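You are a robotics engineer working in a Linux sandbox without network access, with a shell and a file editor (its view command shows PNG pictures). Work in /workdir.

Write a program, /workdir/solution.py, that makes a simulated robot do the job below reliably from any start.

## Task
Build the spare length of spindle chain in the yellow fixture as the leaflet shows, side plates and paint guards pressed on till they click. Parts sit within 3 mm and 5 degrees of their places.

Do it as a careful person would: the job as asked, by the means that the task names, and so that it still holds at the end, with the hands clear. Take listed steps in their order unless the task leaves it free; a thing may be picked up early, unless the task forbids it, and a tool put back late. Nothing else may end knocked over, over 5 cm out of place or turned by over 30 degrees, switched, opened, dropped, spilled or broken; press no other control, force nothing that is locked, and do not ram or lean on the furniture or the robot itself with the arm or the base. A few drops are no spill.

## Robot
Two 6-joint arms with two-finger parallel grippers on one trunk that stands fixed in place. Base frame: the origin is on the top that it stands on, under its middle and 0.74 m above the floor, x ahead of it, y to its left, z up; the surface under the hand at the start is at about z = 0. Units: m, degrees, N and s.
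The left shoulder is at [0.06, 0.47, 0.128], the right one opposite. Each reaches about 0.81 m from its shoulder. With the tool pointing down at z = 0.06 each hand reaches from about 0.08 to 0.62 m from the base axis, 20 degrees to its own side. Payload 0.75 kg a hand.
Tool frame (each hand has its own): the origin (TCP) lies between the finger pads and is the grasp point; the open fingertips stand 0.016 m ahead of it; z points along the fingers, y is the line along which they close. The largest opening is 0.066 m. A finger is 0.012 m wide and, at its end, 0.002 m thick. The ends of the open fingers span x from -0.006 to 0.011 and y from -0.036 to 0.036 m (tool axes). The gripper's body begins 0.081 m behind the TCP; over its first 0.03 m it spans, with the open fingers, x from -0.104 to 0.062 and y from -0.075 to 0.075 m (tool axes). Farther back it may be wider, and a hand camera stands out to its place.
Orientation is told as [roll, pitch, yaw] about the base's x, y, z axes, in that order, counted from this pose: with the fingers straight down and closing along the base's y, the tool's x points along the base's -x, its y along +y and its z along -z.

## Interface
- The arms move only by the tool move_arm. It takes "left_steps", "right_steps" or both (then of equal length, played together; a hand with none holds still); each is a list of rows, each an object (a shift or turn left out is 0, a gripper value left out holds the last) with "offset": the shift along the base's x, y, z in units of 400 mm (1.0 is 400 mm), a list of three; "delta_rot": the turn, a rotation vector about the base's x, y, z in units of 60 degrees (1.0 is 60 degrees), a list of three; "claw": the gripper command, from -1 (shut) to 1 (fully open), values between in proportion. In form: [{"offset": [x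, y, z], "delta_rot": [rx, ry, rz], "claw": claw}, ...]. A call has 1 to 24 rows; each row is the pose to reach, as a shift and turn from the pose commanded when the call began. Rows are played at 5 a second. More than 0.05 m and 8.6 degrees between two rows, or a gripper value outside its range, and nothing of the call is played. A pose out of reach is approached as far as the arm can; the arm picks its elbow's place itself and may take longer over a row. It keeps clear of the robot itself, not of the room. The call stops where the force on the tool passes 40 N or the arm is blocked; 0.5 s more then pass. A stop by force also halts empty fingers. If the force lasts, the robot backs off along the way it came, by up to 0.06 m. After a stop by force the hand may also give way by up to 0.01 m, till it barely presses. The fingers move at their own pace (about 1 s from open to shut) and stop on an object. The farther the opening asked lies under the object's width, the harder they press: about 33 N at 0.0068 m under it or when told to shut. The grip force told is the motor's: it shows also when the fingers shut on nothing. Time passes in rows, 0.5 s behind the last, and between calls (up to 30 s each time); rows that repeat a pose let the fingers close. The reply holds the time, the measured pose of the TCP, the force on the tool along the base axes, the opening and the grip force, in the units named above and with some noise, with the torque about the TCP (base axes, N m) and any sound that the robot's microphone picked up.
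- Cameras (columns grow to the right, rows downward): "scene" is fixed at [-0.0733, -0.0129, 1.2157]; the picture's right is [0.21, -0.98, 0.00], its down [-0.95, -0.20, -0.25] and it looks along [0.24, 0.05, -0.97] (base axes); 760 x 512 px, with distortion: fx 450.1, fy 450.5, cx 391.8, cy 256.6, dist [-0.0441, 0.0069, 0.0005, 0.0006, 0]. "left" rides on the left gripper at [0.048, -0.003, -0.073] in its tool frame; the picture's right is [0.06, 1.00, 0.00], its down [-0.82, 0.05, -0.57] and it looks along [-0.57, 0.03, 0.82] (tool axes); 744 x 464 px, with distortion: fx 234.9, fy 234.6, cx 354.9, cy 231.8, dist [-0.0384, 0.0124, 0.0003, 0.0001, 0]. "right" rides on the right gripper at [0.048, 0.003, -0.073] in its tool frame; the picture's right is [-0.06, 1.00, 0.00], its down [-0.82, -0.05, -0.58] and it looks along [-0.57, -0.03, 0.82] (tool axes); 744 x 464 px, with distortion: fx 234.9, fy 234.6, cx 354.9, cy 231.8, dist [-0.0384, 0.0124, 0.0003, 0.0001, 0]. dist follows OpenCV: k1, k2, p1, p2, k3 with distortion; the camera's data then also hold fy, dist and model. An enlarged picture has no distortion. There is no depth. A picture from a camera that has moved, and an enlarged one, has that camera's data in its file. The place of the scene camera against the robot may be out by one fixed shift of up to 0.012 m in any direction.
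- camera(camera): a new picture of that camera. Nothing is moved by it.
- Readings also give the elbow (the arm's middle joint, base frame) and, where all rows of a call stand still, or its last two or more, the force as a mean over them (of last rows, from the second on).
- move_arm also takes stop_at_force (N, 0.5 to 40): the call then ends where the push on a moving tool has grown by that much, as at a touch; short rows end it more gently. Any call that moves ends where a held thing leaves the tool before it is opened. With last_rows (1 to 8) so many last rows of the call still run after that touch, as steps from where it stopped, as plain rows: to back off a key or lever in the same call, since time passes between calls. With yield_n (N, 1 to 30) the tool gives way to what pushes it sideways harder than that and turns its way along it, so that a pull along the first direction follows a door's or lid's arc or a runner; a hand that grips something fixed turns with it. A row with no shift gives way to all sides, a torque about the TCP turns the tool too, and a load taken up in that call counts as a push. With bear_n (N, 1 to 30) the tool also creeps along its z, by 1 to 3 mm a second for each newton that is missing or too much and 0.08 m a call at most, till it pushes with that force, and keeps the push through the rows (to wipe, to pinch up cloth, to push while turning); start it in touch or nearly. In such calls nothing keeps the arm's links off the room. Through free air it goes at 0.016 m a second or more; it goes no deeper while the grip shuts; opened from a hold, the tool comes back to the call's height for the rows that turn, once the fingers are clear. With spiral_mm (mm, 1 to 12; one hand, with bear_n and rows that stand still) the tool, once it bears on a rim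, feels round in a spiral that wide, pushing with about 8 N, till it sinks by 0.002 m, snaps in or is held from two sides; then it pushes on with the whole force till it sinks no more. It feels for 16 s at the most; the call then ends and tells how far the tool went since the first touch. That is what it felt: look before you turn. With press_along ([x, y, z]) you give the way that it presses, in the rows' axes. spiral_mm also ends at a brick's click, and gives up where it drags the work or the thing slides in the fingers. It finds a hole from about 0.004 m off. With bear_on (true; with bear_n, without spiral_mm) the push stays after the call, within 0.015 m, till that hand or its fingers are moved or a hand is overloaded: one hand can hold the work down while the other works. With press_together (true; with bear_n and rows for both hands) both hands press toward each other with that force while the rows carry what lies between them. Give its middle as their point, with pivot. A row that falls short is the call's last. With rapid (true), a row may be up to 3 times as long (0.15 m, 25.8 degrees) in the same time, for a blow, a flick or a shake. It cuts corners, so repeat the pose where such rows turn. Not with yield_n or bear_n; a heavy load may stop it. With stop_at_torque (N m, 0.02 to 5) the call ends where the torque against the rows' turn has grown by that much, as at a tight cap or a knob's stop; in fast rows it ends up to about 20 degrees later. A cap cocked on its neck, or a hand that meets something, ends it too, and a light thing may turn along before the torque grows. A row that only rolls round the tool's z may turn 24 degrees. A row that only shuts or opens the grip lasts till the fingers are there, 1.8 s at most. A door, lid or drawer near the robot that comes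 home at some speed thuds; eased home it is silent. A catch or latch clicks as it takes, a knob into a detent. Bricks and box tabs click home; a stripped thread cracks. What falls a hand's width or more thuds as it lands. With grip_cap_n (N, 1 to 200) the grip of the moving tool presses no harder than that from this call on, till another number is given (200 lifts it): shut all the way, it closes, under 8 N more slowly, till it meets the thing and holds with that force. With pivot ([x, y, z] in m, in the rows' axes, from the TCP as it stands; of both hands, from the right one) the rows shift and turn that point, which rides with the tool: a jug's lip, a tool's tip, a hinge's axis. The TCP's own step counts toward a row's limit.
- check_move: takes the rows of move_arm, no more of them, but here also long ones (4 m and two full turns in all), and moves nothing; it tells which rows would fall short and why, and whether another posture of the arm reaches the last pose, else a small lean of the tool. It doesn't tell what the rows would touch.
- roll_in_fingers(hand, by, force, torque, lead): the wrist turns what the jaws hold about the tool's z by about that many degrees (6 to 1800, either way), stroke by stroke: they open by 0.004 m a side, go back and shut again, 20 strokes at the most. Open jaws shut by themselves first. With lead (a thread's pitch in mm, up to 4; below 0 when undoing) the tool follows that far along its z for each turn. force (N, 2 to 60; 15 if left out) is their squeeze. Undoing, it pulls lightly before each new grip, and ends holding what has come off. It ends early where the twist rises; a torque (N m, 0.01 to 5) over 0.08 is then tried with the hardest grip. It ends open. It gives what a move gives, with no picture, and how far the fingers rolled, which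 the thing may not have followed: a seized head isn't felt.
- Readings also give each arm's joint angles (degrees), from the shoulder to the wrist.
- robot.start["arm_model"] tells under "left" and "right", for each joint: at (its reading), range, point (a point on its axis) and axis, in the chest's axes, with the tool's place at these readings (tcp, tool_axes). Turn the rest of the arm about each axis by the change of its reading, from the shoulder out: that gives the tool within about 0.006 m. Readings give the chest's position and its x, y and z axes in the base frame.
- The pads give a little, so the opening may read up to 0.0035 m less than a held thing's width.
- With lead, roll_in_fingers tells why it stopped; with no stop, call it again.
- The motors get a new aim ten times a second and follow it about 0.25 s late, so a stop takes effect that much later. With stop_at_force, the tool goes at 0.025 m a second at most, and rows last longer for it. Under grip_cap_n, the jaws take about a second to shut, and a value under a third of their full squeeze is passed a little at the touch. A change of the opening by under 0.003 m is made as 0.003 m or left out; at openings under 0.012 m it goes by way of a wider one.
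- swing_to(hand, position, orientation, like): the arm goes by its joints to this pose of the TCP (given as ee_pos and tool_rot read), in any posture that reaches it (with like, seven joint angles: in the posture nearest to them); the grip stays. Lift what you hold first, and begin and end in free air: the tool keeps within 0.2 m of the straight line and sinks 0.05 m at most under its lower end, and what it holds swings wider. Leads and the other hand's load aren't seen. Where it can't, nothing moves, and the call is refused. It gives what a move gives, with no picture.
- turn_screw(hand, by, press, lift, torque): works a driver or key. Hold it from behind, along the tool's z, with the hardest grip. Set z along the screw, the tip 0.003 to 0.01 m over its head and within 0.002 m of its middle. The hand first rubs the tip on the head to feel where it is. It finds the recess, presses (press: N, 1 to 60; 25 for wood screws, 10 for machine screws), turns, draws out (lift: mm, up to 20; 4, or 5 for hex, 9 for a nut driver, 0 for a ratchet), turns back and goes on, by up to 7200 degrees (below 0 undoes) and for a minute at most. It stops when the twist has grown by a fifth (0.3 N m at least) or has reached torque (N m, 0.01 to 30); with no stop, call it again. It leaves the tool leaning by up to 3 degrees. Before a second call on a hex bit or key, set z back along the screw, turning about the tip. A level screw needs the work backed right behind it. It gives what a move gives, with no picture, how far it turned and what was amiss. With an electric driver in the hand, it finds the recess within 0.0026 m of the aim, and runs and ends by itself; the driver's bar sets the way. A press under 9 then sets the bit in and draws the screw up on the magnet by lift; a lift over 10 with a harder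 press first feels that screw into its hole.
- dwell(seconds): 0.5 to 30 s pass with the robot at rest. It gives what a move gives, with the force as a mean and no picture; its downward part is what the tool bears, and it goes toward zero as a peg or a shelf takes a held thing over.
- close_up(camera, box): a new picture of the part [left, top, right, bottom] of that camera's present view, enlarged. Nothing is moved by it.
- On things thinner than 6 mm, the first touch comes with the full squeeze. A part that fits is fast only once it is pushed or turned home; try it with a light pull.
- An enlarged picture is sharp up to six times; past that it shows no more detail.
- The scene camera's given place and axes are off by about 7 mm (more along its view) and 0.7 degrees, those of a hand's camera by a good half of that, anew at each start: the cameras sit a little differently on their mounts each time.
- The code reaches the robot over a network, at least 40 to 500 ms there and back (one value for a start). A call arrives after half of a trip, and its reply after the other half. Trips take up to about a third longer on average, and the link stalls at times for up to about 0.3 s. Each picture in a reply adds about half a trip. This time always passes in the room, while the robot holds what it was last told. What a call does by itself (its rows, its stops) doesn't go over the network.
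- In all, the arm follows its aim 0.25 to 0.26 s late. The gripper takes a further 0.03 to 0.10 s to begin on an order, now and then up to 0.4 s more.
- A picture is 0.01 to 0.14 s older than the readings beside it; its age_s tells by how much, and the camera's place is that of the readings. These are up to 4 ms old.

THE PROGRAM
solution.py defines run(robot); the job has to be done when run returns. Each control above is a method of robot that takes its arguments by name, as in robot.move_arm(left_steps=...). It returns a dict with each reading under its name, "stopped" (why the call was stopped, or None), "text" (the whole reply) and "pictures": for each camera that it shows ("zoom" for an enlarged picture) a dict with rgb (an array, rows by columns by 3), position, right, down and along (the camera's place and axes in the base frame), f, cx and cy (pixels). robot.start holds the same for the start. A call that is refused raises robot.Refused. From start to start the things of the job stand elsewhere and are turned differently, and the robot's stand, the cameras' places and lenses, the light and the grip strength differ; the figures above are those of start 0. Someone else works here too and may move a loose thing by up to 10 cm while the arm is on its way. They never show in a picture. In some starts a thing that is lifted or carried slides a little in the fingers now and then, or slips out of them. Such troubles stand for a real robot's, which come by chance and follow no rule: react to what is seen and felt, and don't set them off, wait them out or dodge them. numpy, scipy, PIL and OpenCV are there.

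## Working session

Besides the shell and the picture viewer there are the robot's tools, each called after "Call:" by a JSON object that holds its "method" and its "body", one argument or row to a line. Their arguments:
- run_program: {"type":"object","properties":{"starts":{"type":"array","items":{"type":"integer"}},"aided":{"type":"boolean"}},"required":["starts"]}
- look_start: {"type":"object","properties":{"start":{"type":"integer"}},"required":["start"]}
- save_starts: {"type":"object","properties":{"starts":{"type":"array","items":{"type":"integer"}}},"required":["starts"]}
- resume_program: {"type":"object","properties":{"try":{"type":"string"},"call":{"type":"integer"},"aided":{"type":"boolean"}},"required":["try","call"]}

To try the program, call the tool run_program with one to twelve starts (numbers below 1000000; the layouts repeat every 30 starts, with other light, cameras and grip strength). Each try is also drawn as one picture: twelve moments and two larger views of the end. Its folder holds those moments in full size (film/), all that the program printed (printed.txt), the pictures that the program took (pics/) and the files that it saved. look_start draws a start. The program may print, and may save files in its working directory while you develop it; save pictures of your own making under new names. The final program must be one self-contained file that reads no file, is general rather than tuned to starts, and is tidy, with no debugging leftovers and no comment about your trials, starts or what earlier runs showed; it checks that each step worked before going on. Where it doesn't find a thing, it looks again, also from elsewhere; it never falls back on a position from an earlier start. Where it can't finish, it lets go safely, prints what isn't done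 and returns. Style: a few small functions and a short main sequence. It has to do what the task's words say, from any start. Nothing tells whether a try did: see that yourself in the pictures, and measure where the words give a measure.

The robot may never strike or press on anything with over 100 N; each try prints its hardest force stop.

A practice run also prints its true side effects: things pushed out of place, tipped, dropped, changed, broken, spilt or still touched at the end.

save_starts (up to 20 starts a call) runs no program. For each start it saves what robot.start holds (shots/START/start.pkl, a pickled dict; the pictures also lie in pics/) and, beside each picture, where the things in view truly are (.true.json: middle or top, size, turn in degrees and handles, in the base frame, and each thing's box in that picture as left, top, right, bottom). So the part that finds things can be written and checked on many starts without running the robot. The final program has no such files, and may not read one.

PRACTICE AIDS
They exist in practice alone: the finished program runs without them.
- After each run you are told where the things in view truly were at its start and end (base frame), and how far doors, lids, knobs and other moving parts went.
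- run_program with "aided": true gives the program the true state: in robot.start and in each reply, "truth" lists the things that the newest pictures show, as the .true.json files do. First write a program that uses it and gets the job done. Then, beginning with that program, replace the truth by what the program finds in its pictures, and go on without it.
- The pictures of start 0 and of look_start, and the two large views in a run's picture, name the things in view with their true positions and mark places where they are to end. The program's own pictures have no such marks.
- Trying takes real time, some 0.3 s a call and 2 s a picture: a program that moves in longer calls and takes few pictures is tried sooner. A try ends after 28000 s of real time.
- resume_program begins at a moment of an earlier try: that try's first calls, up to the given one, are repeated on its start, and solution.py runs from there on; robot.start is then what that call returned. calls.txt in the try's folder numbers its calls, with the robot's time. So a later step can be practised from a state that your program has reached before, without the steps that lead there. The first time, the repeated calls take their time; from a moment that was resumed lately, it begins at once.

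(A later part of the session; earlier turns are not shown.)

```bash
cd /workdir && cat src/i_set.py src/j_main.py dev/hooks.py dev/mock.py src/build.py
```

```text
from h_take import *
# ---------------------------------------------------------------- setting a part in

NEAR_SEAT = np.array([(-50, -32, 0), (50, 32, 0), (-50, 32, 0), (50, -32, 0)]) * MM
# One picture tells least about distance, so later attempts aim nearer and farther, in units of a step's aim.
AIMS_ALONG_VIEW = (0, 0, 1.5, -1.5, 3, -3, 0)
PUSHES = (7, 12, 17, 21, 25, 29, 33, 36, 39, 42, 46, 50)
TIPS = 16 * MM * Z


def built(cell, seat):
    """The solids of the fixture and of what sits in it, as seen from a seat."""
    things = [(FIXTURE, np.eye(4))] + [(thing.kind, thing.seat) for thing in cell.seated()]
    return [solid.at(inv(seat) @ T) for kind, T in things for solid in kind.solids]


def locate(cell, hand):
    """Learns more of the arm's errors from a wide picture of the fixture."""
    view, cover = hand.look(), [(hand.held.kind.solids, hand.part())] if hand.held else []
    guesses = [cell.fixture.pose @ pose(along * X) for along in (0, -0.01, 0.01)]
    T, score, weight = best_fit([view], built(cell, np.eye(4)), guesses, [0.006] * 3 + [0.02] * 3, np.array([10, 5, 2.5]) * MM, cover)
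    before = hand.tool()  #DEV
    note('locate', score, view=view, items=[(built(cell, np.eye(4)), T)], step=(apply(cell.fixture.pose @ inv(T), before[:3, 3]) - before[:3, 3]) / MM)  #DEV
    if score > 0.4:
        cell.sight(view, T, weight)
        cell.calibrate(2)
        note('  moved', (hand.tool() - before)[:3, 3] / MM)  #DEV


def find_seat(view, kind, solids, goal, cover, reach):
    """Where the view shows the seat that should be at the goal. A guard's seat is the tip of a spindle, which may lean."""
    goal, score, _ = fit([view], solids, goal, [2 * MM] * 3 + [0.01] * 3, np.array(reach) * MM, cover)
    if kind is GUARD:
        spindle = [solid.at(pose(-118 * MM * Z)) for solid in BLACK_SPINDLE.solids]
        tip, seen, _ = fit([view], spindle, goal, [2 * MM, 2 * MM, 0.5 * MM, 0.01, 0.01, 1e-4], np.array([8, 4, 2, 1]) * MM, cover)
        note('  tip', seen, six(inv(goal) @ tip))  #DEV
        goal = pose(tip[:3, 3] - goal[:3, 3]) @ goal if seen > 0.45 else goal
    note('  seat', score)  #DEV
    return goal


def measure(hand, solids, goal, widely=False):
    """Finds the held part in the fingers and returns the pose of its seat, both from one picture."""
    kind = hand.held.kind
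    view = hand.look(np.r_[around(kind, hand.part(), (6 + 8 * widely) * MM), apply(goal, NEAR_SEAT)])
    find_in_fingers(hand, view, [(solids, goal)], widely)
    seen = find_seat(view, kind, solids, goal, [(kind.solids, hand.part())], (6, 3, 1.5, 1)[not widely:])
    note('measure', view=view, items=[(kind, hand.part()), (solids, seen)], seat=six(inv(goal) @ seen), off=six(inv(seen) @ hand.part()))  #DEV
    return seen


def height(hand, goal):
    """How far the held part is above the goal, in mm."""
    return (hand.part() - goal)[2, 3] / MM


def fits_in(cell, hand, step, goal):
    """Whether the hand can bring what it holds down to the goal."""
    q = joints_for(hand.shoulder, raised(goal, np.array([0, step.entry + 6]) * MM) @ inv(hand.in_hand))
    return np.isfinite(strain(q)).all() and clearance(hand, cell.obstacles(hand), q, hand.gap).min() > -2 * MM


def line_up(cell, hand, step, seat):
    """Carries the held part over the seat, or over another if it no longer fits in there; returns that seat and where it is seen."""
    for _ in range(3):
        cell.move(hand, raised(cell.fixture.pose @ seat, max(step.kind.rise, (step.entry + 25) * MM)) @ inv(hand.in_hand))
        locate(cell, hand)
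        goal = measure(hand, built(cell, seat), cell.fixture.pose @ seat, widely=True)
        if fits_in(cell, hand, step, cell.fixture.pose @ seat):
            return seat, goal
        costs, goals = efforts(cell, hand, hand.held, cell.seats(step), inv(hand.in_hand), hand.gap + 9 * MM)
        note('OTHER SEAT', costs)  #DEV
        if costs.min() == np.inf:
            break
        seat = inv(cell.fixture.pose) @ goals[costs.argmin()]
    raise Trouble(f'a {step.kind.name} sits askew in the fingers')


def slide_down(hand, step, goal):
    """Lowers the part from just above its way in, gently at first."""
    hand.lift((step.entry - 7 - height(hand, goal)) * MM, 0.003)
    note('entered', off=six(inv(goal) @ hand.part()), F=hand.force())  #DEV
    if step.kind is PIN_LINK:
        if height(hand, goal) > 1.5:
            hand.feel_in()
            note('SPIRAL', off=six(inv(goal) @ hand.part()), F=hand.force())  #DEV
    elif height(hand, goal) < step.entry - 3:
        hand.lift((-3 - height(hand, goal)) * MM, 0.005, stop_at_force=12)
        note('down', off=six(inv(goal) @ hand.part()), F=hand.force(), stop=bool(hand.reply['stopped']))  #DEV


def set_in(cell, hand, step, goal):
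    """Carries the held part to its seat, lowers it in by sight and lets go."""
    seat, goal = line_up(cell, hand, step, inv(cell.fixture.pose) @ goal)
    thing, solids, hand.clicked = hand.held, built(cell, seat), False
    for along in AIMS_ALONG_VIEW:
        hand.line(raised(goal, (step.entry + 6) * MM) @ inv(hand.in_hand), 0.008)
        goal = measure(hand, solids, goal)
        aside = along * step.aim * unit((goal - hand.camera(hand.read))[:3, 3] * (1, 1, 0)) + (step.entry + 2.5) * Z
        hand.settle(pose(aside * MM) @ goal @ inv(hand.in_hand), hand.in_hand[:3, 3], step.aim * MM)
        slide_down(hand, step, goal)
        goal = measure(hand, solids, goal)
        if height(hand, goal) < step.proud or hand.clicked:
            let_go(hand)
            return check_seated(cell, hand, thing, solids, goal, seat)
        note('RETRY')  #DEV
        hand.lift((step.entry + 12 - height(hand, goal)) * MM, 0.006)
        goal = measure(hand, solids, goal, widely=True)
        if not fits_in(cell, hand, step, cell.fixture.pose @ seat):
            break
    raise Trouble(f'a {step.kind.name} does not go in')


def check_seated(cell, hand, thing, solids, goal, seat):
    """Makes sure that the part which was let go sits in its place."""
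    kind, view = thing.kind, hand.look(around(thing.kind, goal, 0.03))
    goal = find_seat(view, kind, solids, goal, [(kind.solids, goal)], (4, 2, 1))
    T, score, _ = fit([view], kind.solids, goal, [2 * MM] * 3 + [0.05] * 3, np.array([6, 3, 1.5, 1]) * MM, [(solids, goal)])
    off = inv(goal) @ T
    note('PLACED', kind.name, score, view=view, items=[(kind, T), (solids, goal)], off=six(off))  #DEV
    thing.pose = cell.fixture.pose @ seat @ off
    amiss = norm(off[:2, 3]) > 3 * MM or off[2, 3] > (3 + 2 * (kind is GUARD)) * MM or off[2, 2] < np.cos(7 * DEG)
    if not hand.clicked and (amiss if score > 0.3 else kind is not GUARD):
        raise Trouble(f'a {kind.name} does not sit in its place')
    thing.pose, thing.seat, thing.loose = cell.fixture.pose @ seat, seat, kind.presses is not None and not hand.clicked


def plan_press(cell, thing):
    """The hand, and its pose on the thing, that can press it with the least strain."""
    tools, ways = (thing.kind.turns[:, None] @ thing.kind.presses).reshape(-1, 4, 4), []
    for hand in cell.hands:
        q = joints_for(hand.shoulder, raised(thing.pose @ tools, np.array([[0], [0.02]])))
        costs = strain(q).max(0) + norm(bend(q[0], 30), axis=1) / (3 * DEG) + 8 * norm(tools[:, :2, 2], axis=1)
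        costs += cell.doubt * RANDOM.uniform(0, 2, len(costs))
        ways += [(cost, hand, tool, q[:, k]) for k, (cost, tool) in enumerate(zip(costs, tools)) if cost < np.inf]
    for cost, hand, tool, q in sorted(ways, key=lambda way: way[0]):
        if clearance(hand, cell.obstacles(hand, thing, arms=False), q, 0).min() > 2.5 * MM:
            note('PRESS', thing.kind.name, hand.side, cost, q[0] / DEG, bend(q[0], 30) / DEG)  #DEV
            return hand, tool
    raise Trouble(f'no hand can press a {thing.kind.name}')


def push_till_click(hand, goal):
    """Pushes straight down from a touch at the goal, harder and harder, steering against any drift of the fingertips."""
    touch, q, aside = hand.aim, hand.joints(), np.zeros(3)

    def aims(forces, shifts):
        return joints_for(hand.shoulder, pose(shifts) @ chain(hand.shoulder, touch + bend(q, forces))[-1])

    for force in PUSHES:
        hand.follow(aims([force - 2, force, force], aside), stop_at_force=40)
        miss = hand.miss(goal, TIPS)
        note('push', force, miss=miss / MM, aside=aside / MM, F=hand.force(), heard=hand.reply.get('heard'), stop=bool(hand.reply['stopped']))  #DEV
        if hand.clicked or hand.aim is None or norm(miss) > 0.016:
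            break
        aside = aside - 0.5 * miss * (1, 1, 0)
    if hand.aim is not None:
        shares = np.array([0.6, 0.3, 0])
        hand.follow(aims(force * shares, np.outer(shares, aside)))


def press(cell, thing):
    """Presses a part down with the shut fingertips till it clicks."""
    hand, tool = plan_press(cell, thing)
    cell.move(hand, raised(thing.pose @ tool, 0.02), 0)
    locate(cell, hand)
    seen, others = Thing(thing.kind, thing.pose), [(other.kind.solids, other.pose) for other in cell.seated() if other is not thing]
    for widely, above in ((True, 8 * MM), (False, 2 * MM)):
        if not spot(hand, seen, widely, [3 * MM, 3 * MM, 2 * MM, 0.01, 0.01, 0.01], others) and widely:
            if cell.doubt > 0.5:
                cell.lose(thing)
            raise Trouble(f'a {thing.kind.name} is not seen in its place')
        hand.line(raised(seen.pose @ tool, above), 0.008)
    hand.clicked = False
    hand.settle(raised(seen.pose @ tool, 2 * MM), TIPS, 1.2 * MM)
    hand.lift(-4 * MM, 0.003)
    push_till_click(hand, seen.pose @ tool)
    hand.lift(0.022)
    thing.loose = not hand.clicked
    if thing.loose:
        raise Trouble(f'a {thing.kind.name} has not clicked')
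from i_set import *
# ---------------------------------------------------------------- the job


def foreseen(cell):
    """The cell as it will be when only the guards are left."""
    later = copy(cell)
    later.things = ([thing for thing in cell.things if thing.kind in (FIXTURE, GUARD, *STANDS) or thing.seat is not None]
                    + [Thing(step.kind, T) for step in LEAFLET_STEPS[:-1] for T in cell.seats(step)])
    return later


def move_aside(cell, later, things, goals, limit):
    """Lays one of the things where it is easier to take; tells whether there was a way to."""
    plan = min((find_detour(cell, later, thing, goals, limit) for thing in things), key=lambda plan: plan.cost, default=Plan())
    if plan.hand:
        take(cell, plan)
        lay_down(cell, plan.hand, plan.goal)
    return bool(plan.hand)


def free_a_guard(cell):
    """Moves a guard that the chain would box in; tells whether there was one."""
    later = foreseen(cell)
    boxed = [guard for guard in cell.all(GUARD) if best_plan(later, [guard], [guard.pose], GUARD.holds + GUARD.spare).cost > AWKWARD]
    return move_aside(cell, later, boxed, cell.seats(LEAFLET_STEPS[-1]), AWKWARD)


def advance(cell, step):
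    """Does the next thing that a step of the leaflet needs."""
    for thing in cell.all(step.kind):
        if thing.seat is not None and thing.loose:
            return press(cell, thing)
    if step.kind in cell.missing() or not all(cell.all(kind) for kind in STANDS):
        survey(cell)
    if not cell.free(step.kind):
        raise Trouble(f'a {step.kind.name} is not to be found')
    if step.kind is not GUARD and free_a_guard(cell):
        return
    plan = best_plan(cell, cell.free(step.kind), cell.seats(step), step.kind.holds)
    if plan.cost > AWKWARD and move_aside(cell, cell, cell.free(step.kind), cell.seats(step), plan.cost - 2):
        return
    if not plan.hand:
        raise Trouble(f'no hand can bring a {step.kind.name} to its place')
    take(cell, plan)
    set_in(cell, plan.hand, step, plan.goal)


def recover(cell):
    """Lifts the hands clear, lays down what they still hold and takes them to their rests."""
    for hand in cell.hands:
        if hand.held:
            hand.set_gap(0)
            if hand.gap < 2 * MM:
                cell.lose(hand.held)
                hand.held = None
        if clearance(hand, cell.obstacles(hand), hand.joints()[None], hand.gap)[0] < 0.02:
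            hand.lift(0.04)
        if hand.held:
            put_away(cell, hand)
    for hand in cell.hands[::-1]:
        cell.rest(hand)


def persist(cell, done, action, tries=12):
    """Repeats an action till its work is done, recovering from what goes wrong; tells whether it was done."""
    failed = False
    while tries > 0 and not done():
        dump(cell, 'cell%d.pkl' % cell.hands[0].robot.n)  #DEV
        try:
            if failed:
                recover(cell)
            failed = False
            action()
            cell.doubt = 0.0
        except (Trouble, ValueError, cell.hands[0].robot.Refused) as trouble:
            print('Trying again:', trouble)
            note('TROUBLE', trouble, '' if isinstance(trouble, Trouble) else traceback.format_exc())  #DEV
            failed, cell.doubt = True, min(cell.doubt + 0.5, 3)
        tries -= 1 if failed else 0.15
    return done()


def left_to_do(cell, step):
    return len(step.places) - sum(not thing.loose for thing in cell.all(step.kind))


def run(robot):
    robot = start(robot)  #DEV
    cell = Cell(robot)
    cell = resumed(robot) or cell  #DEV
    if persist(cell, lambda: cell.fixture, lambda: survey(cell), 1.5):
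        for step in LEAFLET_STEPS:
            if not persist(cell, lambda: not left_to_do(cell, step), lambda: advance(cell, step)):
                break
    persist(cell, lambda: all(not hand.held and cell.resting(hand) for hand in cell.hands), lambda: recover(cell), 4)
    undone = [f'{left_to_do(cell, step)} x {step.kind.name}' for step in LEAFLET_STEPS if left_to_do(cell, step)]
    print('Not done: ' + ', '.join(undone) if undone else 'The chain is built.')
# ---- dev hooks
import pickle, time, sys, os, io, traceback
np.set_printoptions(linewidth=200,suppress=True,precision=2)
class Log:
    def __init__(s,robot,n=0):
        s._r=robot; s.start=robot.start; s.n=n; s.Refused=robot.Refused; s.t=robot.start['time']
        s._add('start',{},robot.start)
    def _add(s,name,kw,r):
        q={k:v for k,v in r.items() if k!='pictures'}; s.t=r.get('time',s.t)
        q['pictures']={c:{a:b for a,b in p.items() if a!='rgb'} for c,p in r.get('pictures',{}).items()}
        with open('log.pkl','ab') as f: pickle.dump((s.n,name,kw,q,time.time()),f)
    def __getattr__(s,name):
        f=getattr(s._r,name)
        def g(**kw):
            s.n+=1
            r=f(**kw); s._add(name,kw,r); return r
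        return g
KINDS={k.name:k for k in list(globals().values()) if isinstance(k,Kind)}
class _P(pickle.Pickler):
    def persistent_id(s,o):
        if isinstance(o,Kind): return ('kind',o.name)
        if isinstance(o,Log): return ('robot',)
        if isinstance(o,type) and o.__module__==__name__: return ('class',o.__name__)
    def reducer_override(s,o):
        if type(o).__module__==__name__ and not isinstance(o,type):
            d={k:v for k,v in o.__dict__.items() if k not in ('likeness','log','colour','reply','found')}
            return object.__new__,(type(o),),d
        return NotImplemented
def dump(obj,path,mode='wb'):
    with open(path,mode) as f: _P(f).dump(obj)
def undump(path,robot=None,many=False):
    class U(pickle.Unpickler):
        def persistent_load(s,p): return KINDS[p[1]] if p[0]=='kind' else robot if p[0]=='robot' else globals()[p[1]]
    out=[]
    with open(path,'rb') as f:
        while True:
            try: out.append(U(f).load())
            except EOFError: return out if many else out[0]
_look=Hand.look
def look(self,points=None):
    v=_look(self,points); v.n=self.robot.n; v.name='%03d_%s'%(v.n,self.side if points is None else 'zoom'); return v
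Hand.look=look
def six(T): return twist(T)/([MM]*3+[DEG]*3)
def fmt(a):
    if isinstance(a,np.ndarray): return '['+' '.join('%.1f'%x for x in a.ravel())+']'
    return '%.2f'%a if isinstance(a,(float,np.floating)) else str(a)
ROBOT=[None]
def note(*a,view=None,items=None,**k):
    r=ROBOT[0]
    if r is None: return
    with open('notes.txt','a') as f: print(r.n,'%.0fs'%r.t,*map(fmt,a),*[f'{x}={fmt(y)}' for x,y in k.items()],file=f)
    if view is not None:
        im=np.clip(view.colour-12,0,255); im=(255*(im/255)**.7).astype(np.uint8); eye=inv(view.camera())
        items=[(getattr(s,'solids',s),T) for s,T in items]
        for n,(solids,T) in enumerate(items):
            for p in outline(view,solids,eye@T,[(s,eye@t) for s,t in items[:n]],7)[1]:
                cv2.circle(im,tuple(np.round(p*16).astype(int)),14,[(255,0,0),(0,0,255),(255,0,255)][n%3],-1,cv2.LINE_AA,4)
        cv2.imwrite('o%04d.jpg'%view.n,im[...,::-1]); dump((view,[(s if len(s)<12 else None,T) for s,T in items]),'views.pkl','ab')
def start(robot):
    robot=ROBOT[0]=Log(robot); return robot
RESUME={}
def resumed(robot):
    if robot.start['time']<1: return None
    d,robot.n=RESUME[int(os.getcwd().split('start')[-1])]; cell=undump(f'/workdir/runs/{d}/cell{robot.n}.pkl',robot)
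    for h in cell.hands: h.note(robot.start)
    cell.doubt=0.0
    return cell
"""offline mock: python3 dev/mock.py LAYOUT [slip_prob move_prob seed]; layouts from dev/svN.pkl or shots truth"""
import sys,os; sys.path[:0]=['/workdir','/workdir/dev']
from u import *
import solution as M
from solution import *
COL={DARK:(50,54,70),LIGHT:(225,222,215),YELLOW:(190,160,50),GREY:(160,165,180),CHROME:(105,115,112),None:(30,32,34)}
class Mock:
    class Refused(Exception): pass
    def __init__(s,n,things,border,slip=0,move=0,seed=0):
        s.things=things; s.border=border; s.t=0; s.R=np.random.default_rng(seed); s.slip,s.move=slip,move; s.worst=[]
        st=pickle.load(open(f'/workdir/shots/{n}/start.pkl','rb')); s.st=st; s.T={}; s.aim={}; s.gap={}; s.held={}; s.mount={}; s.sh={}
        for h in ('left','right'):
            s.T[h]=pose(st[h+'_ee_pos'],Rotation.from_euler('xyz',st[h+'_tool_rot'],degrees=True).as_rotvec())@DOWN; s.aim[h]=s.T[h]; s.gap[h]=.066; s.held[h]=None
            s.mount[h]=inv(s.T[h])@camera_pose(st['pictures'][h]); s.sh[h]=np.array([.06,.47 if h=='left' else -.47,.128])
        s.start={**s.reply(),'pictures':{h:s.picture(h) for h in s.T}}
    def reply(s,**k):
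        r={'time':s.t,'heard':None,'stopped':None,'text':'','pictures':{},**k}
        for h,T in s.T.items():
            r[h+'_ee_pos']=list(T[:3,3]); r[h+'_tool_rot']=list(Rotation.from_matrix((T@inv(DOWN))[:3,:3]).as_euler('xyz',degrees=True)); r[h+'_finger_gap']=s.gap[h]; r[h+'_ft_force']=[0,0,0]; r[h+'_gripper_force']=0
        return r
    def picture(s,h,box=None):
        p=s.st['pictures'][h]; f,c=p['f'],np.array([p['cx'],p['cy']]); C=s.T[h]@s.mount[h]
        if box is not None: k=744/(box[2]-box[0]); f,c=f*k,(c-box[:2])*k
        im=np.full((464,744,3),(125,150,143),np.uint8); zb=np.full((464,744),np.inf,np.float32); E=inv(C)
        items=[(x,t.pose,None) for t in s.things for x in t.kind.solids]+[(x,s.T[h],COL[None]) for x in finger_solids(s.gap[h])]+[(s.LINE,pose(s.border*Y),None)]
        for x,T,col in items:
            P=apply(E@T,x.points)
            if P[:,2].max()<.01: continue
            px=P[:,:2]/np.maximum(P[:,2:],.002)*f+c; lo=np.maximum(px.min(0),0).astype(int); hi=np.minimum(px.max(0)+2,(744,464)).astype(int)
            if (hi<=lo).any(): continue
            m=np.zeros((464,744),np.uint8)
            if P[:,2].min()>.002: cv2.fillConvexPoly(m,cv2.convexHull((px*16).clip(-1e6,1e6).astype(np.int32)),1,shift=4)
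            else: m[:]=1
            v,u=np.nonzero(m)
            if not len(u): continue
            B=inv(E@T); d=x.met(apply(B,np.c_[(np.c_[u,v]-c)/f,np.ones(len(u))]),B[:3,3]); ok=d<zb[v,u]
            zb[v[ok],u[ok]]=d[ok]; im[v[ok],u[ok]]=col or (COL[x.tone] if x.tone else (200,200,205))
        return dict(rgb=im,position=C[:3,3],right=C[:3,0],down=C[:3,1],along=C[:3,2],f=f,cx=c[0],cy=c[1])
    LINE=block((-50,700),(-5,5),(0,.2),YELLOW)
    def camera(s,camera): s.t+=.2; return dict(time=s.t,pictures={camera:s.picture(camera)})
    def close_up(s,camera,box): s.t+=.2; return dict(time=s.t,pictures={'zoom':s.picture(camera,np.array(box))})
    def dwell(s,seconds): s.t+=seconds; return s.reply()
    def go(s,h,A):
        s.aim[h]=A; q=joints_for(s.sh[h],A); q=q+SAG*loads(q); old=joints_for(s.sh[h],s.T[h]); F=FRICTION*.9
        s.T[h]=chain(s.sh[h],np.clip(old,q-F,q+F))[-1]
        if s.held[h]:
            t,G=s.held[h]; t.pose=s.T[h]@G; low=s.floor(t)-t.pose[2,3]
            if low>0: s.T[h]=pose(low*Z)@s.T[h]; t.pose=s.T[h]@G
    def seat(s,t):
        F=[x for x in s.things if x.kind is FIXTURE][0].pose; p=apply(inv(F),t.pose[:3,3])
        for step in LEAFLET_STEPS:
            for u in step[1]:
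                if step[0] is t.kind and np.hypot(p[0]-u*MM,p[1])<4*MM and t.pose[2,2]>.95: return F@pose((u*MM,0,step[2]*MM))
    def floor(s,t):
        S=s.seat(t); return S[2,3] if S is not None else t.pose[2,3]-apply(t.pose,t.kind.points)[:,2].min()
    def lay(s,t,near):
        ob=Obstacles(ROOM[1:]+[(ROOM[0][0],ROOM[0][1][1:])]+[(x.pose,x.kind.boxes) for x in s.things if x is not t]); r=.02
        while True:
            r+=.001; rest=t.kind.rests[s.R.integers(len(t.kind.rests)) if near[2]>.03 else 0]; T=pose((*(near[:2]+s.R.uniform(-r,r,2)),0),s.R.uniform(-3,3)*Z)@rest; b=balls_of(t.kind,T)
            if (ob.distance(b[:,:3])-b[:,3]).min()>.004 and T[1,3]>s.border: t.pose=T; return
    def swing_to(s,hand,position,orientation): s.t+=1; s.go(hand,pose(position,Rotation.from_euler('xyz',orientation,degrees=True).as_rotvec())@DOWN); return s.reply()
    def move_arm(s,left_steps=None,right_steps=None,**o):
        h,rows=('left',left_steps) if left_steps else ('right',right_steps); assert 1<=len(rows)<=24; base=last=s.aim[h]; s.t+=.7+.2*len(rows); snd={}
        for row in rows:
            A=pose(turn=np.array(row.get('delta_rot',[0,0,0]))*60*DEG)@base; A[:3,3]=base[:3,3]+np.array(row.get('offset',[0,0,0]))*.4
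            d=twist(inv(last)@A); last=A
            if norm(d[:3])>.05 or norm(d[3:])>8.6*DEG: raise s.Refused('row too long')
            if 'bear_n' in o: A=pose(-.01*Z)@A
            s.go(h,A)
            if s.held[h] and norm(d[:3])>.02 and s.R.random()<s.slip:
                t=s.held[h][0]; s.held[h]=None; s.lay(t,t.pose[:3,3]); s.gap[h]=0; print('MOCK drop',t.kind.name); return s.reply(stopped='the held thing left the tool')
            if 'claw' in row:
                g=.033*(row['claw']+1); assert 0<=g<=.066
                if s.held[h] and g>s.gap[h]:
                    t=s.held[h][0]; s.held[h]=None; S=s.seat(t)
                    if S is not None: t.pose=nearest_turn(t.kind,S,t.pose)
                    else: t.pose=pose((s.floor(t)-t.pose[2,3])*Z)@t.pose
                if not s.held[h]:
                    for t in s.things if g<s.gap[h] else []:
                        b=balls_of(t.kind,inv(s.T[h])@t.pose) if len(t.kind.holds) else np.zeros((0,4))
                        b=b[(abs(b[:,0]-.002)<.004+b[:,3]*.5)&(abs(b[:,2]-.008)<.008+b[:,3]*.5)&(abs(b[:,1])<s.gap[h]/2)]
                        if len(b) and (b[:,1]+b[:,3]).max()-(b[:,1]-b[:,3]).min()>g:
                            w=(b[:,1]+b[:,3]).max()-(b[:,1]-b[:,3]).min(); g=min(t.kind.holds+t.kind.spare,key=lambda x:norm(twist(inv(t.pose@t.kind.turns@x.tool)@s.T[h])*[30,30,30,1,1,1],axis=1).min()).width-.001; s.held[h]=(t,inv(s.T[h])@t.pose); break
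                    s.gap[h]=g
        if not s.held[h] and len(rows)>8 and s.t>80 and s.R.random()<s.move:
            c=[t for t in s.things if t.kind in NEEDED and s.seat(t) is None]
            if c: t=min(c,key=lambda t:norm(t.pose[:3,3]-s.T[h][:3,3])); s.lay(t,t.pose[:3,3]*(1,1,0)+np.r_[s.R.uniform(-.06,.06,2),0]); print('MOCK moved',t.kind.name)
        if not s.held[h] and s.gap[h]<.002:
            tip=apply(s.T[h],.016*Z)
            for t in s.things:
                if t.kind in (SIDE_PLATE,GUARD) and s.seat(t) is not None:
                    top=apply(t.pose,t.kind.points[:,2].max()*Z); d=tip-top
                    if d[2]<0 and norm(d[:2])<.008-d[2]*.8 and d[2]>-.06:
                        s.T[h]=s.touch if hasattr(t,'touched') else pose(-d[2]*Z)@s.T[h]; s.touch=s.T[h]; t.touched=1
                        if d[2]<-.015 and not hasattr(t,'snap'): t.snap=1; snd=dict(heard='snap')
        return s.reply(**snd)
def layout(n):
    cell,_=undump(f'/workdir/dev/sv{n}.pkl'); return [Thing(t.kind,t.pose) for t in cell.things],cell.border
if __name__=='__main__':
    n=int(sys.argv[1]); d=f'/tmp/mock_start{n}'; os.system(f'rm -rf {d}; mkdir {d}'); os.chdir(d)
    m=Mock(n%30,*layout(n%30),*[float(a) for a in sys.argv[2:4]],seed=n); t=time.time(); M.run(m)
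    print('mock',n,'seated',sum(m.seat(t) is not None for t in m.things),'snapped',sum(hasattr(t,'snap') for t in m.things),'sim %.0fs real %.0fs'%(m.t,time.time()-t))
import glob,re,sys
src=''
for f in sorted(glob.glob('/workdir/src/[a-z]_*.py')):
    t=re.sub(r'^from [a-z]_\w+ import \*\n','',open(f).read(),flags=re.M).strip('\n')
    if len(sys.argv)==1:
        t=re.sub(r'^.*#DEV.*\n?','',t,flags=re.M); t=re.sub(r'\n\n\n(?= )','\n\n',t); t=re.sub(r'\n{4,}','\n\n\n',t).strip('\n')
    src+=t+'\n\n\n'
src=src.rstrip('\n')+'\n'
if len(sys.argv)>1: src+='\n\n'+open('/workdir/dev/hooks.py').read()+(open(sys.argv[1]).read() if sys.argv[1]!='-' else '')
open('/workdir/solution.py','w').write(src); compile(src,'solution.py','exec'); print(src.count('\n'),'lines')
```

```bash
cd /workdir && python3 src/build.py - && (timeout 560 python3 dev/mock.py 0 > /tmp/m0.txt 2>&1 & timeout 560 python3 dev/mock.py 9 > /tmp/m9.txt 2>&1; wait); tail -n 15 /tmp/m0.txt /tmp/m9.txt
```

```text
1585 lines
==> /tmp/m0.txt <==
The chain is built.
mock 0 seated 20 snapped 7 sim 908s real 195s

==> /tmp/m9.txt <==
The chain is built.
mock 9 seated 20 snapped 7 sim 852s real 184s
```

```bash
cd /workdir && grep -c . /tmp/mock_start0/notes.txt; grep -E "TAKE|PRESS|TROUBLE|OTHER" /tmp/mock_start0/notes.txt | cut -c1-170; (timeout 570 python3 dev/mock.py 7 0.012 0.03 > /tmp/m7.txt 2>&1 & timeout 570 python3 dev/mock.py 10 0.012 0.03 > /tmp/m10.txt 2>&1; wait); tail -n 25 /tmp/m7.txt /tmp/m10.txt
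```

```text
539
27 46s TAKE pin link left 0 0.84 [59.2 165.0 22.9] [257.7 87.4 12.0]
48 78s TAKE pin link left 0 0.91 [125.3 190.8 23.1] [259.3 157.3 12.0]
68 109s TAKE pin link left 1 1.04 [365.7 139.6 23.2] [256.0 17.4 12.0]
88 136s TAKE roller link left 0 0.74 [341.9 216.7 9.1] [258.5 122.3 15.0]
109 163s TAKE roller link left 0 0.89 [323.6 322.6 9.0] [256.9 52.3 15.0]
130 192s TAKE roller link left 0 0.97 [328.0 26.0 9.2] [260.2 192.3 15.0]
151 218s TAKE roller link right 37 5.76 [535.8 -30.1 9.1] [119.8 -44.6 0.0]
166 244s TAKE roller link right 0 0.83 [119.8 -44.6 9.0] [255.2 -17.6 15.0]
187 273s TAKE side plate right 0 1.63 [224.6 -137.2 24.0] [256.0 17.3 33.0]
208 298s PRESS side plate left 1.41 [-66.8 31.9 -12.6 0.0 70.7 114.5] [0.0 3.2 2.1 -0.0 0.0 -0.0]
221 319s TAKE side plate right 3 2.60 [313.7 -118.2 23.9] [257.7 87.3 33.0]
244 354s PRESS side plate left 1.19 [-62.5 21.0 5.6 -0.0 63.4 -61.1] [0.0 2.8 2.0 0.0 -0.0 -0.0]
257 373s TAKE side plate left 5 3.59 [269.0 -128.1 23.8] [259.2 157.2 33.0]
279 405s PRESS side plate left 1.08 [-57.3 11.2 20.7 -0.0 58.1 -55.9] [0.0 2.4 1.9 0.0 0.0 0.0]
291 421s TAKE silver spindle right 3 0.29 [428.1 -145.2 87.3] [256.3 34.7 36.0]
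313 454s TAKE silver spindle left 8 4.79 [431.3 -96.0 87.5] [258.8 139.7 36.0]
335 490s TAKE black spindle left 0 0.22 [442.6 102.6 76.9] [259.6 174.8 36.0]
355 518s TAKE black spindle right 3 0.31 [434.0 -45.5 76.1] [255.5 -0.2 36.0]
377 552s TAKE black spindle left 3 0.57 [439.5 53.2 76.8] [257.2 69.8 36.0]
399 585s TAKE black spindle left 3 1.77 [436.5 3.9 76.5] [258.0 104.8 36.0]
420 614s TAKE paint guard left 4 2.45 [395.8 190.0 10.1] [259.7 174.8 154.0]
441 645s PRESS paint guard left 1.16 [-56.3 -0.6 3.8 0.0 86.8 95.1] [0.0 2.3 2.3 -0.0 0.0 0.0]
453 661s TAKE paint guard right 26 3.77 [178.6 74.4 10.2] [134.9 -117.9 10.0]
470 696s TAKE paint guard right 2 1.97 [114.1 -115.2 10.0] [255.5 -0.2 154.0]
492 728s PRESS paint guard right 3.48 [67.0 24.6 -31.1 1.2 86.6 -6.6] [0.0 3.3 2.5 -0.7 1.7 -0.0]
506 748s TAKE paint guard right 89 4.19 [387.5 -200.3 9.9] [193.4 11.9 10.0]
520 767s TAKE paint guard left 2 2.22 [176.1 23.8 10.0] [257.1 69.8 154.0]
543 804s PRESS paint guard left 1.51 [-63.5 17.2 -20.1 -0.0 92.9 -107.2] [0.0 2.9 2.3 0.0 -0.0 0.0]
557 823s TAKE paint guard right 89 4.75 [533.2 -131.4 10.0] [86.0 7.2 10.0]
572 847s TAKE paint guard left 0 2.60 [100.7 22.2 10.0] [257.9 104.8 154.0]
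593 878s PRESS paint guard left 1.33 [-61.8 10.7 -10.8 0.0 90.1 104.5] [0.0 2.7 2.3 -0.0 0.0 0.0]
==> /tmp/m7.txt <==
MOCK drop pin link
Trying again: the left arm stopped: the held thing left the tool
The chain is built.
mock 7 seated 20 snapped 7 sim 874s real 213s

==> /tmp/m10.txt <==
MOCK moved paint guard
MOCK moved paint guard
MOCK moved paint guard
Trying again: a paint guard is not where it was
MOCK moved paint guard
Trying again: a paint guard is not where it was
The chain is built.
mock 10 seated 20 snapped 7 sim 955s real 222s
```

```bash
cd /workdir && python3 src/build.py - && cp -r src dev/src_018
```

```text
1585 lines
```

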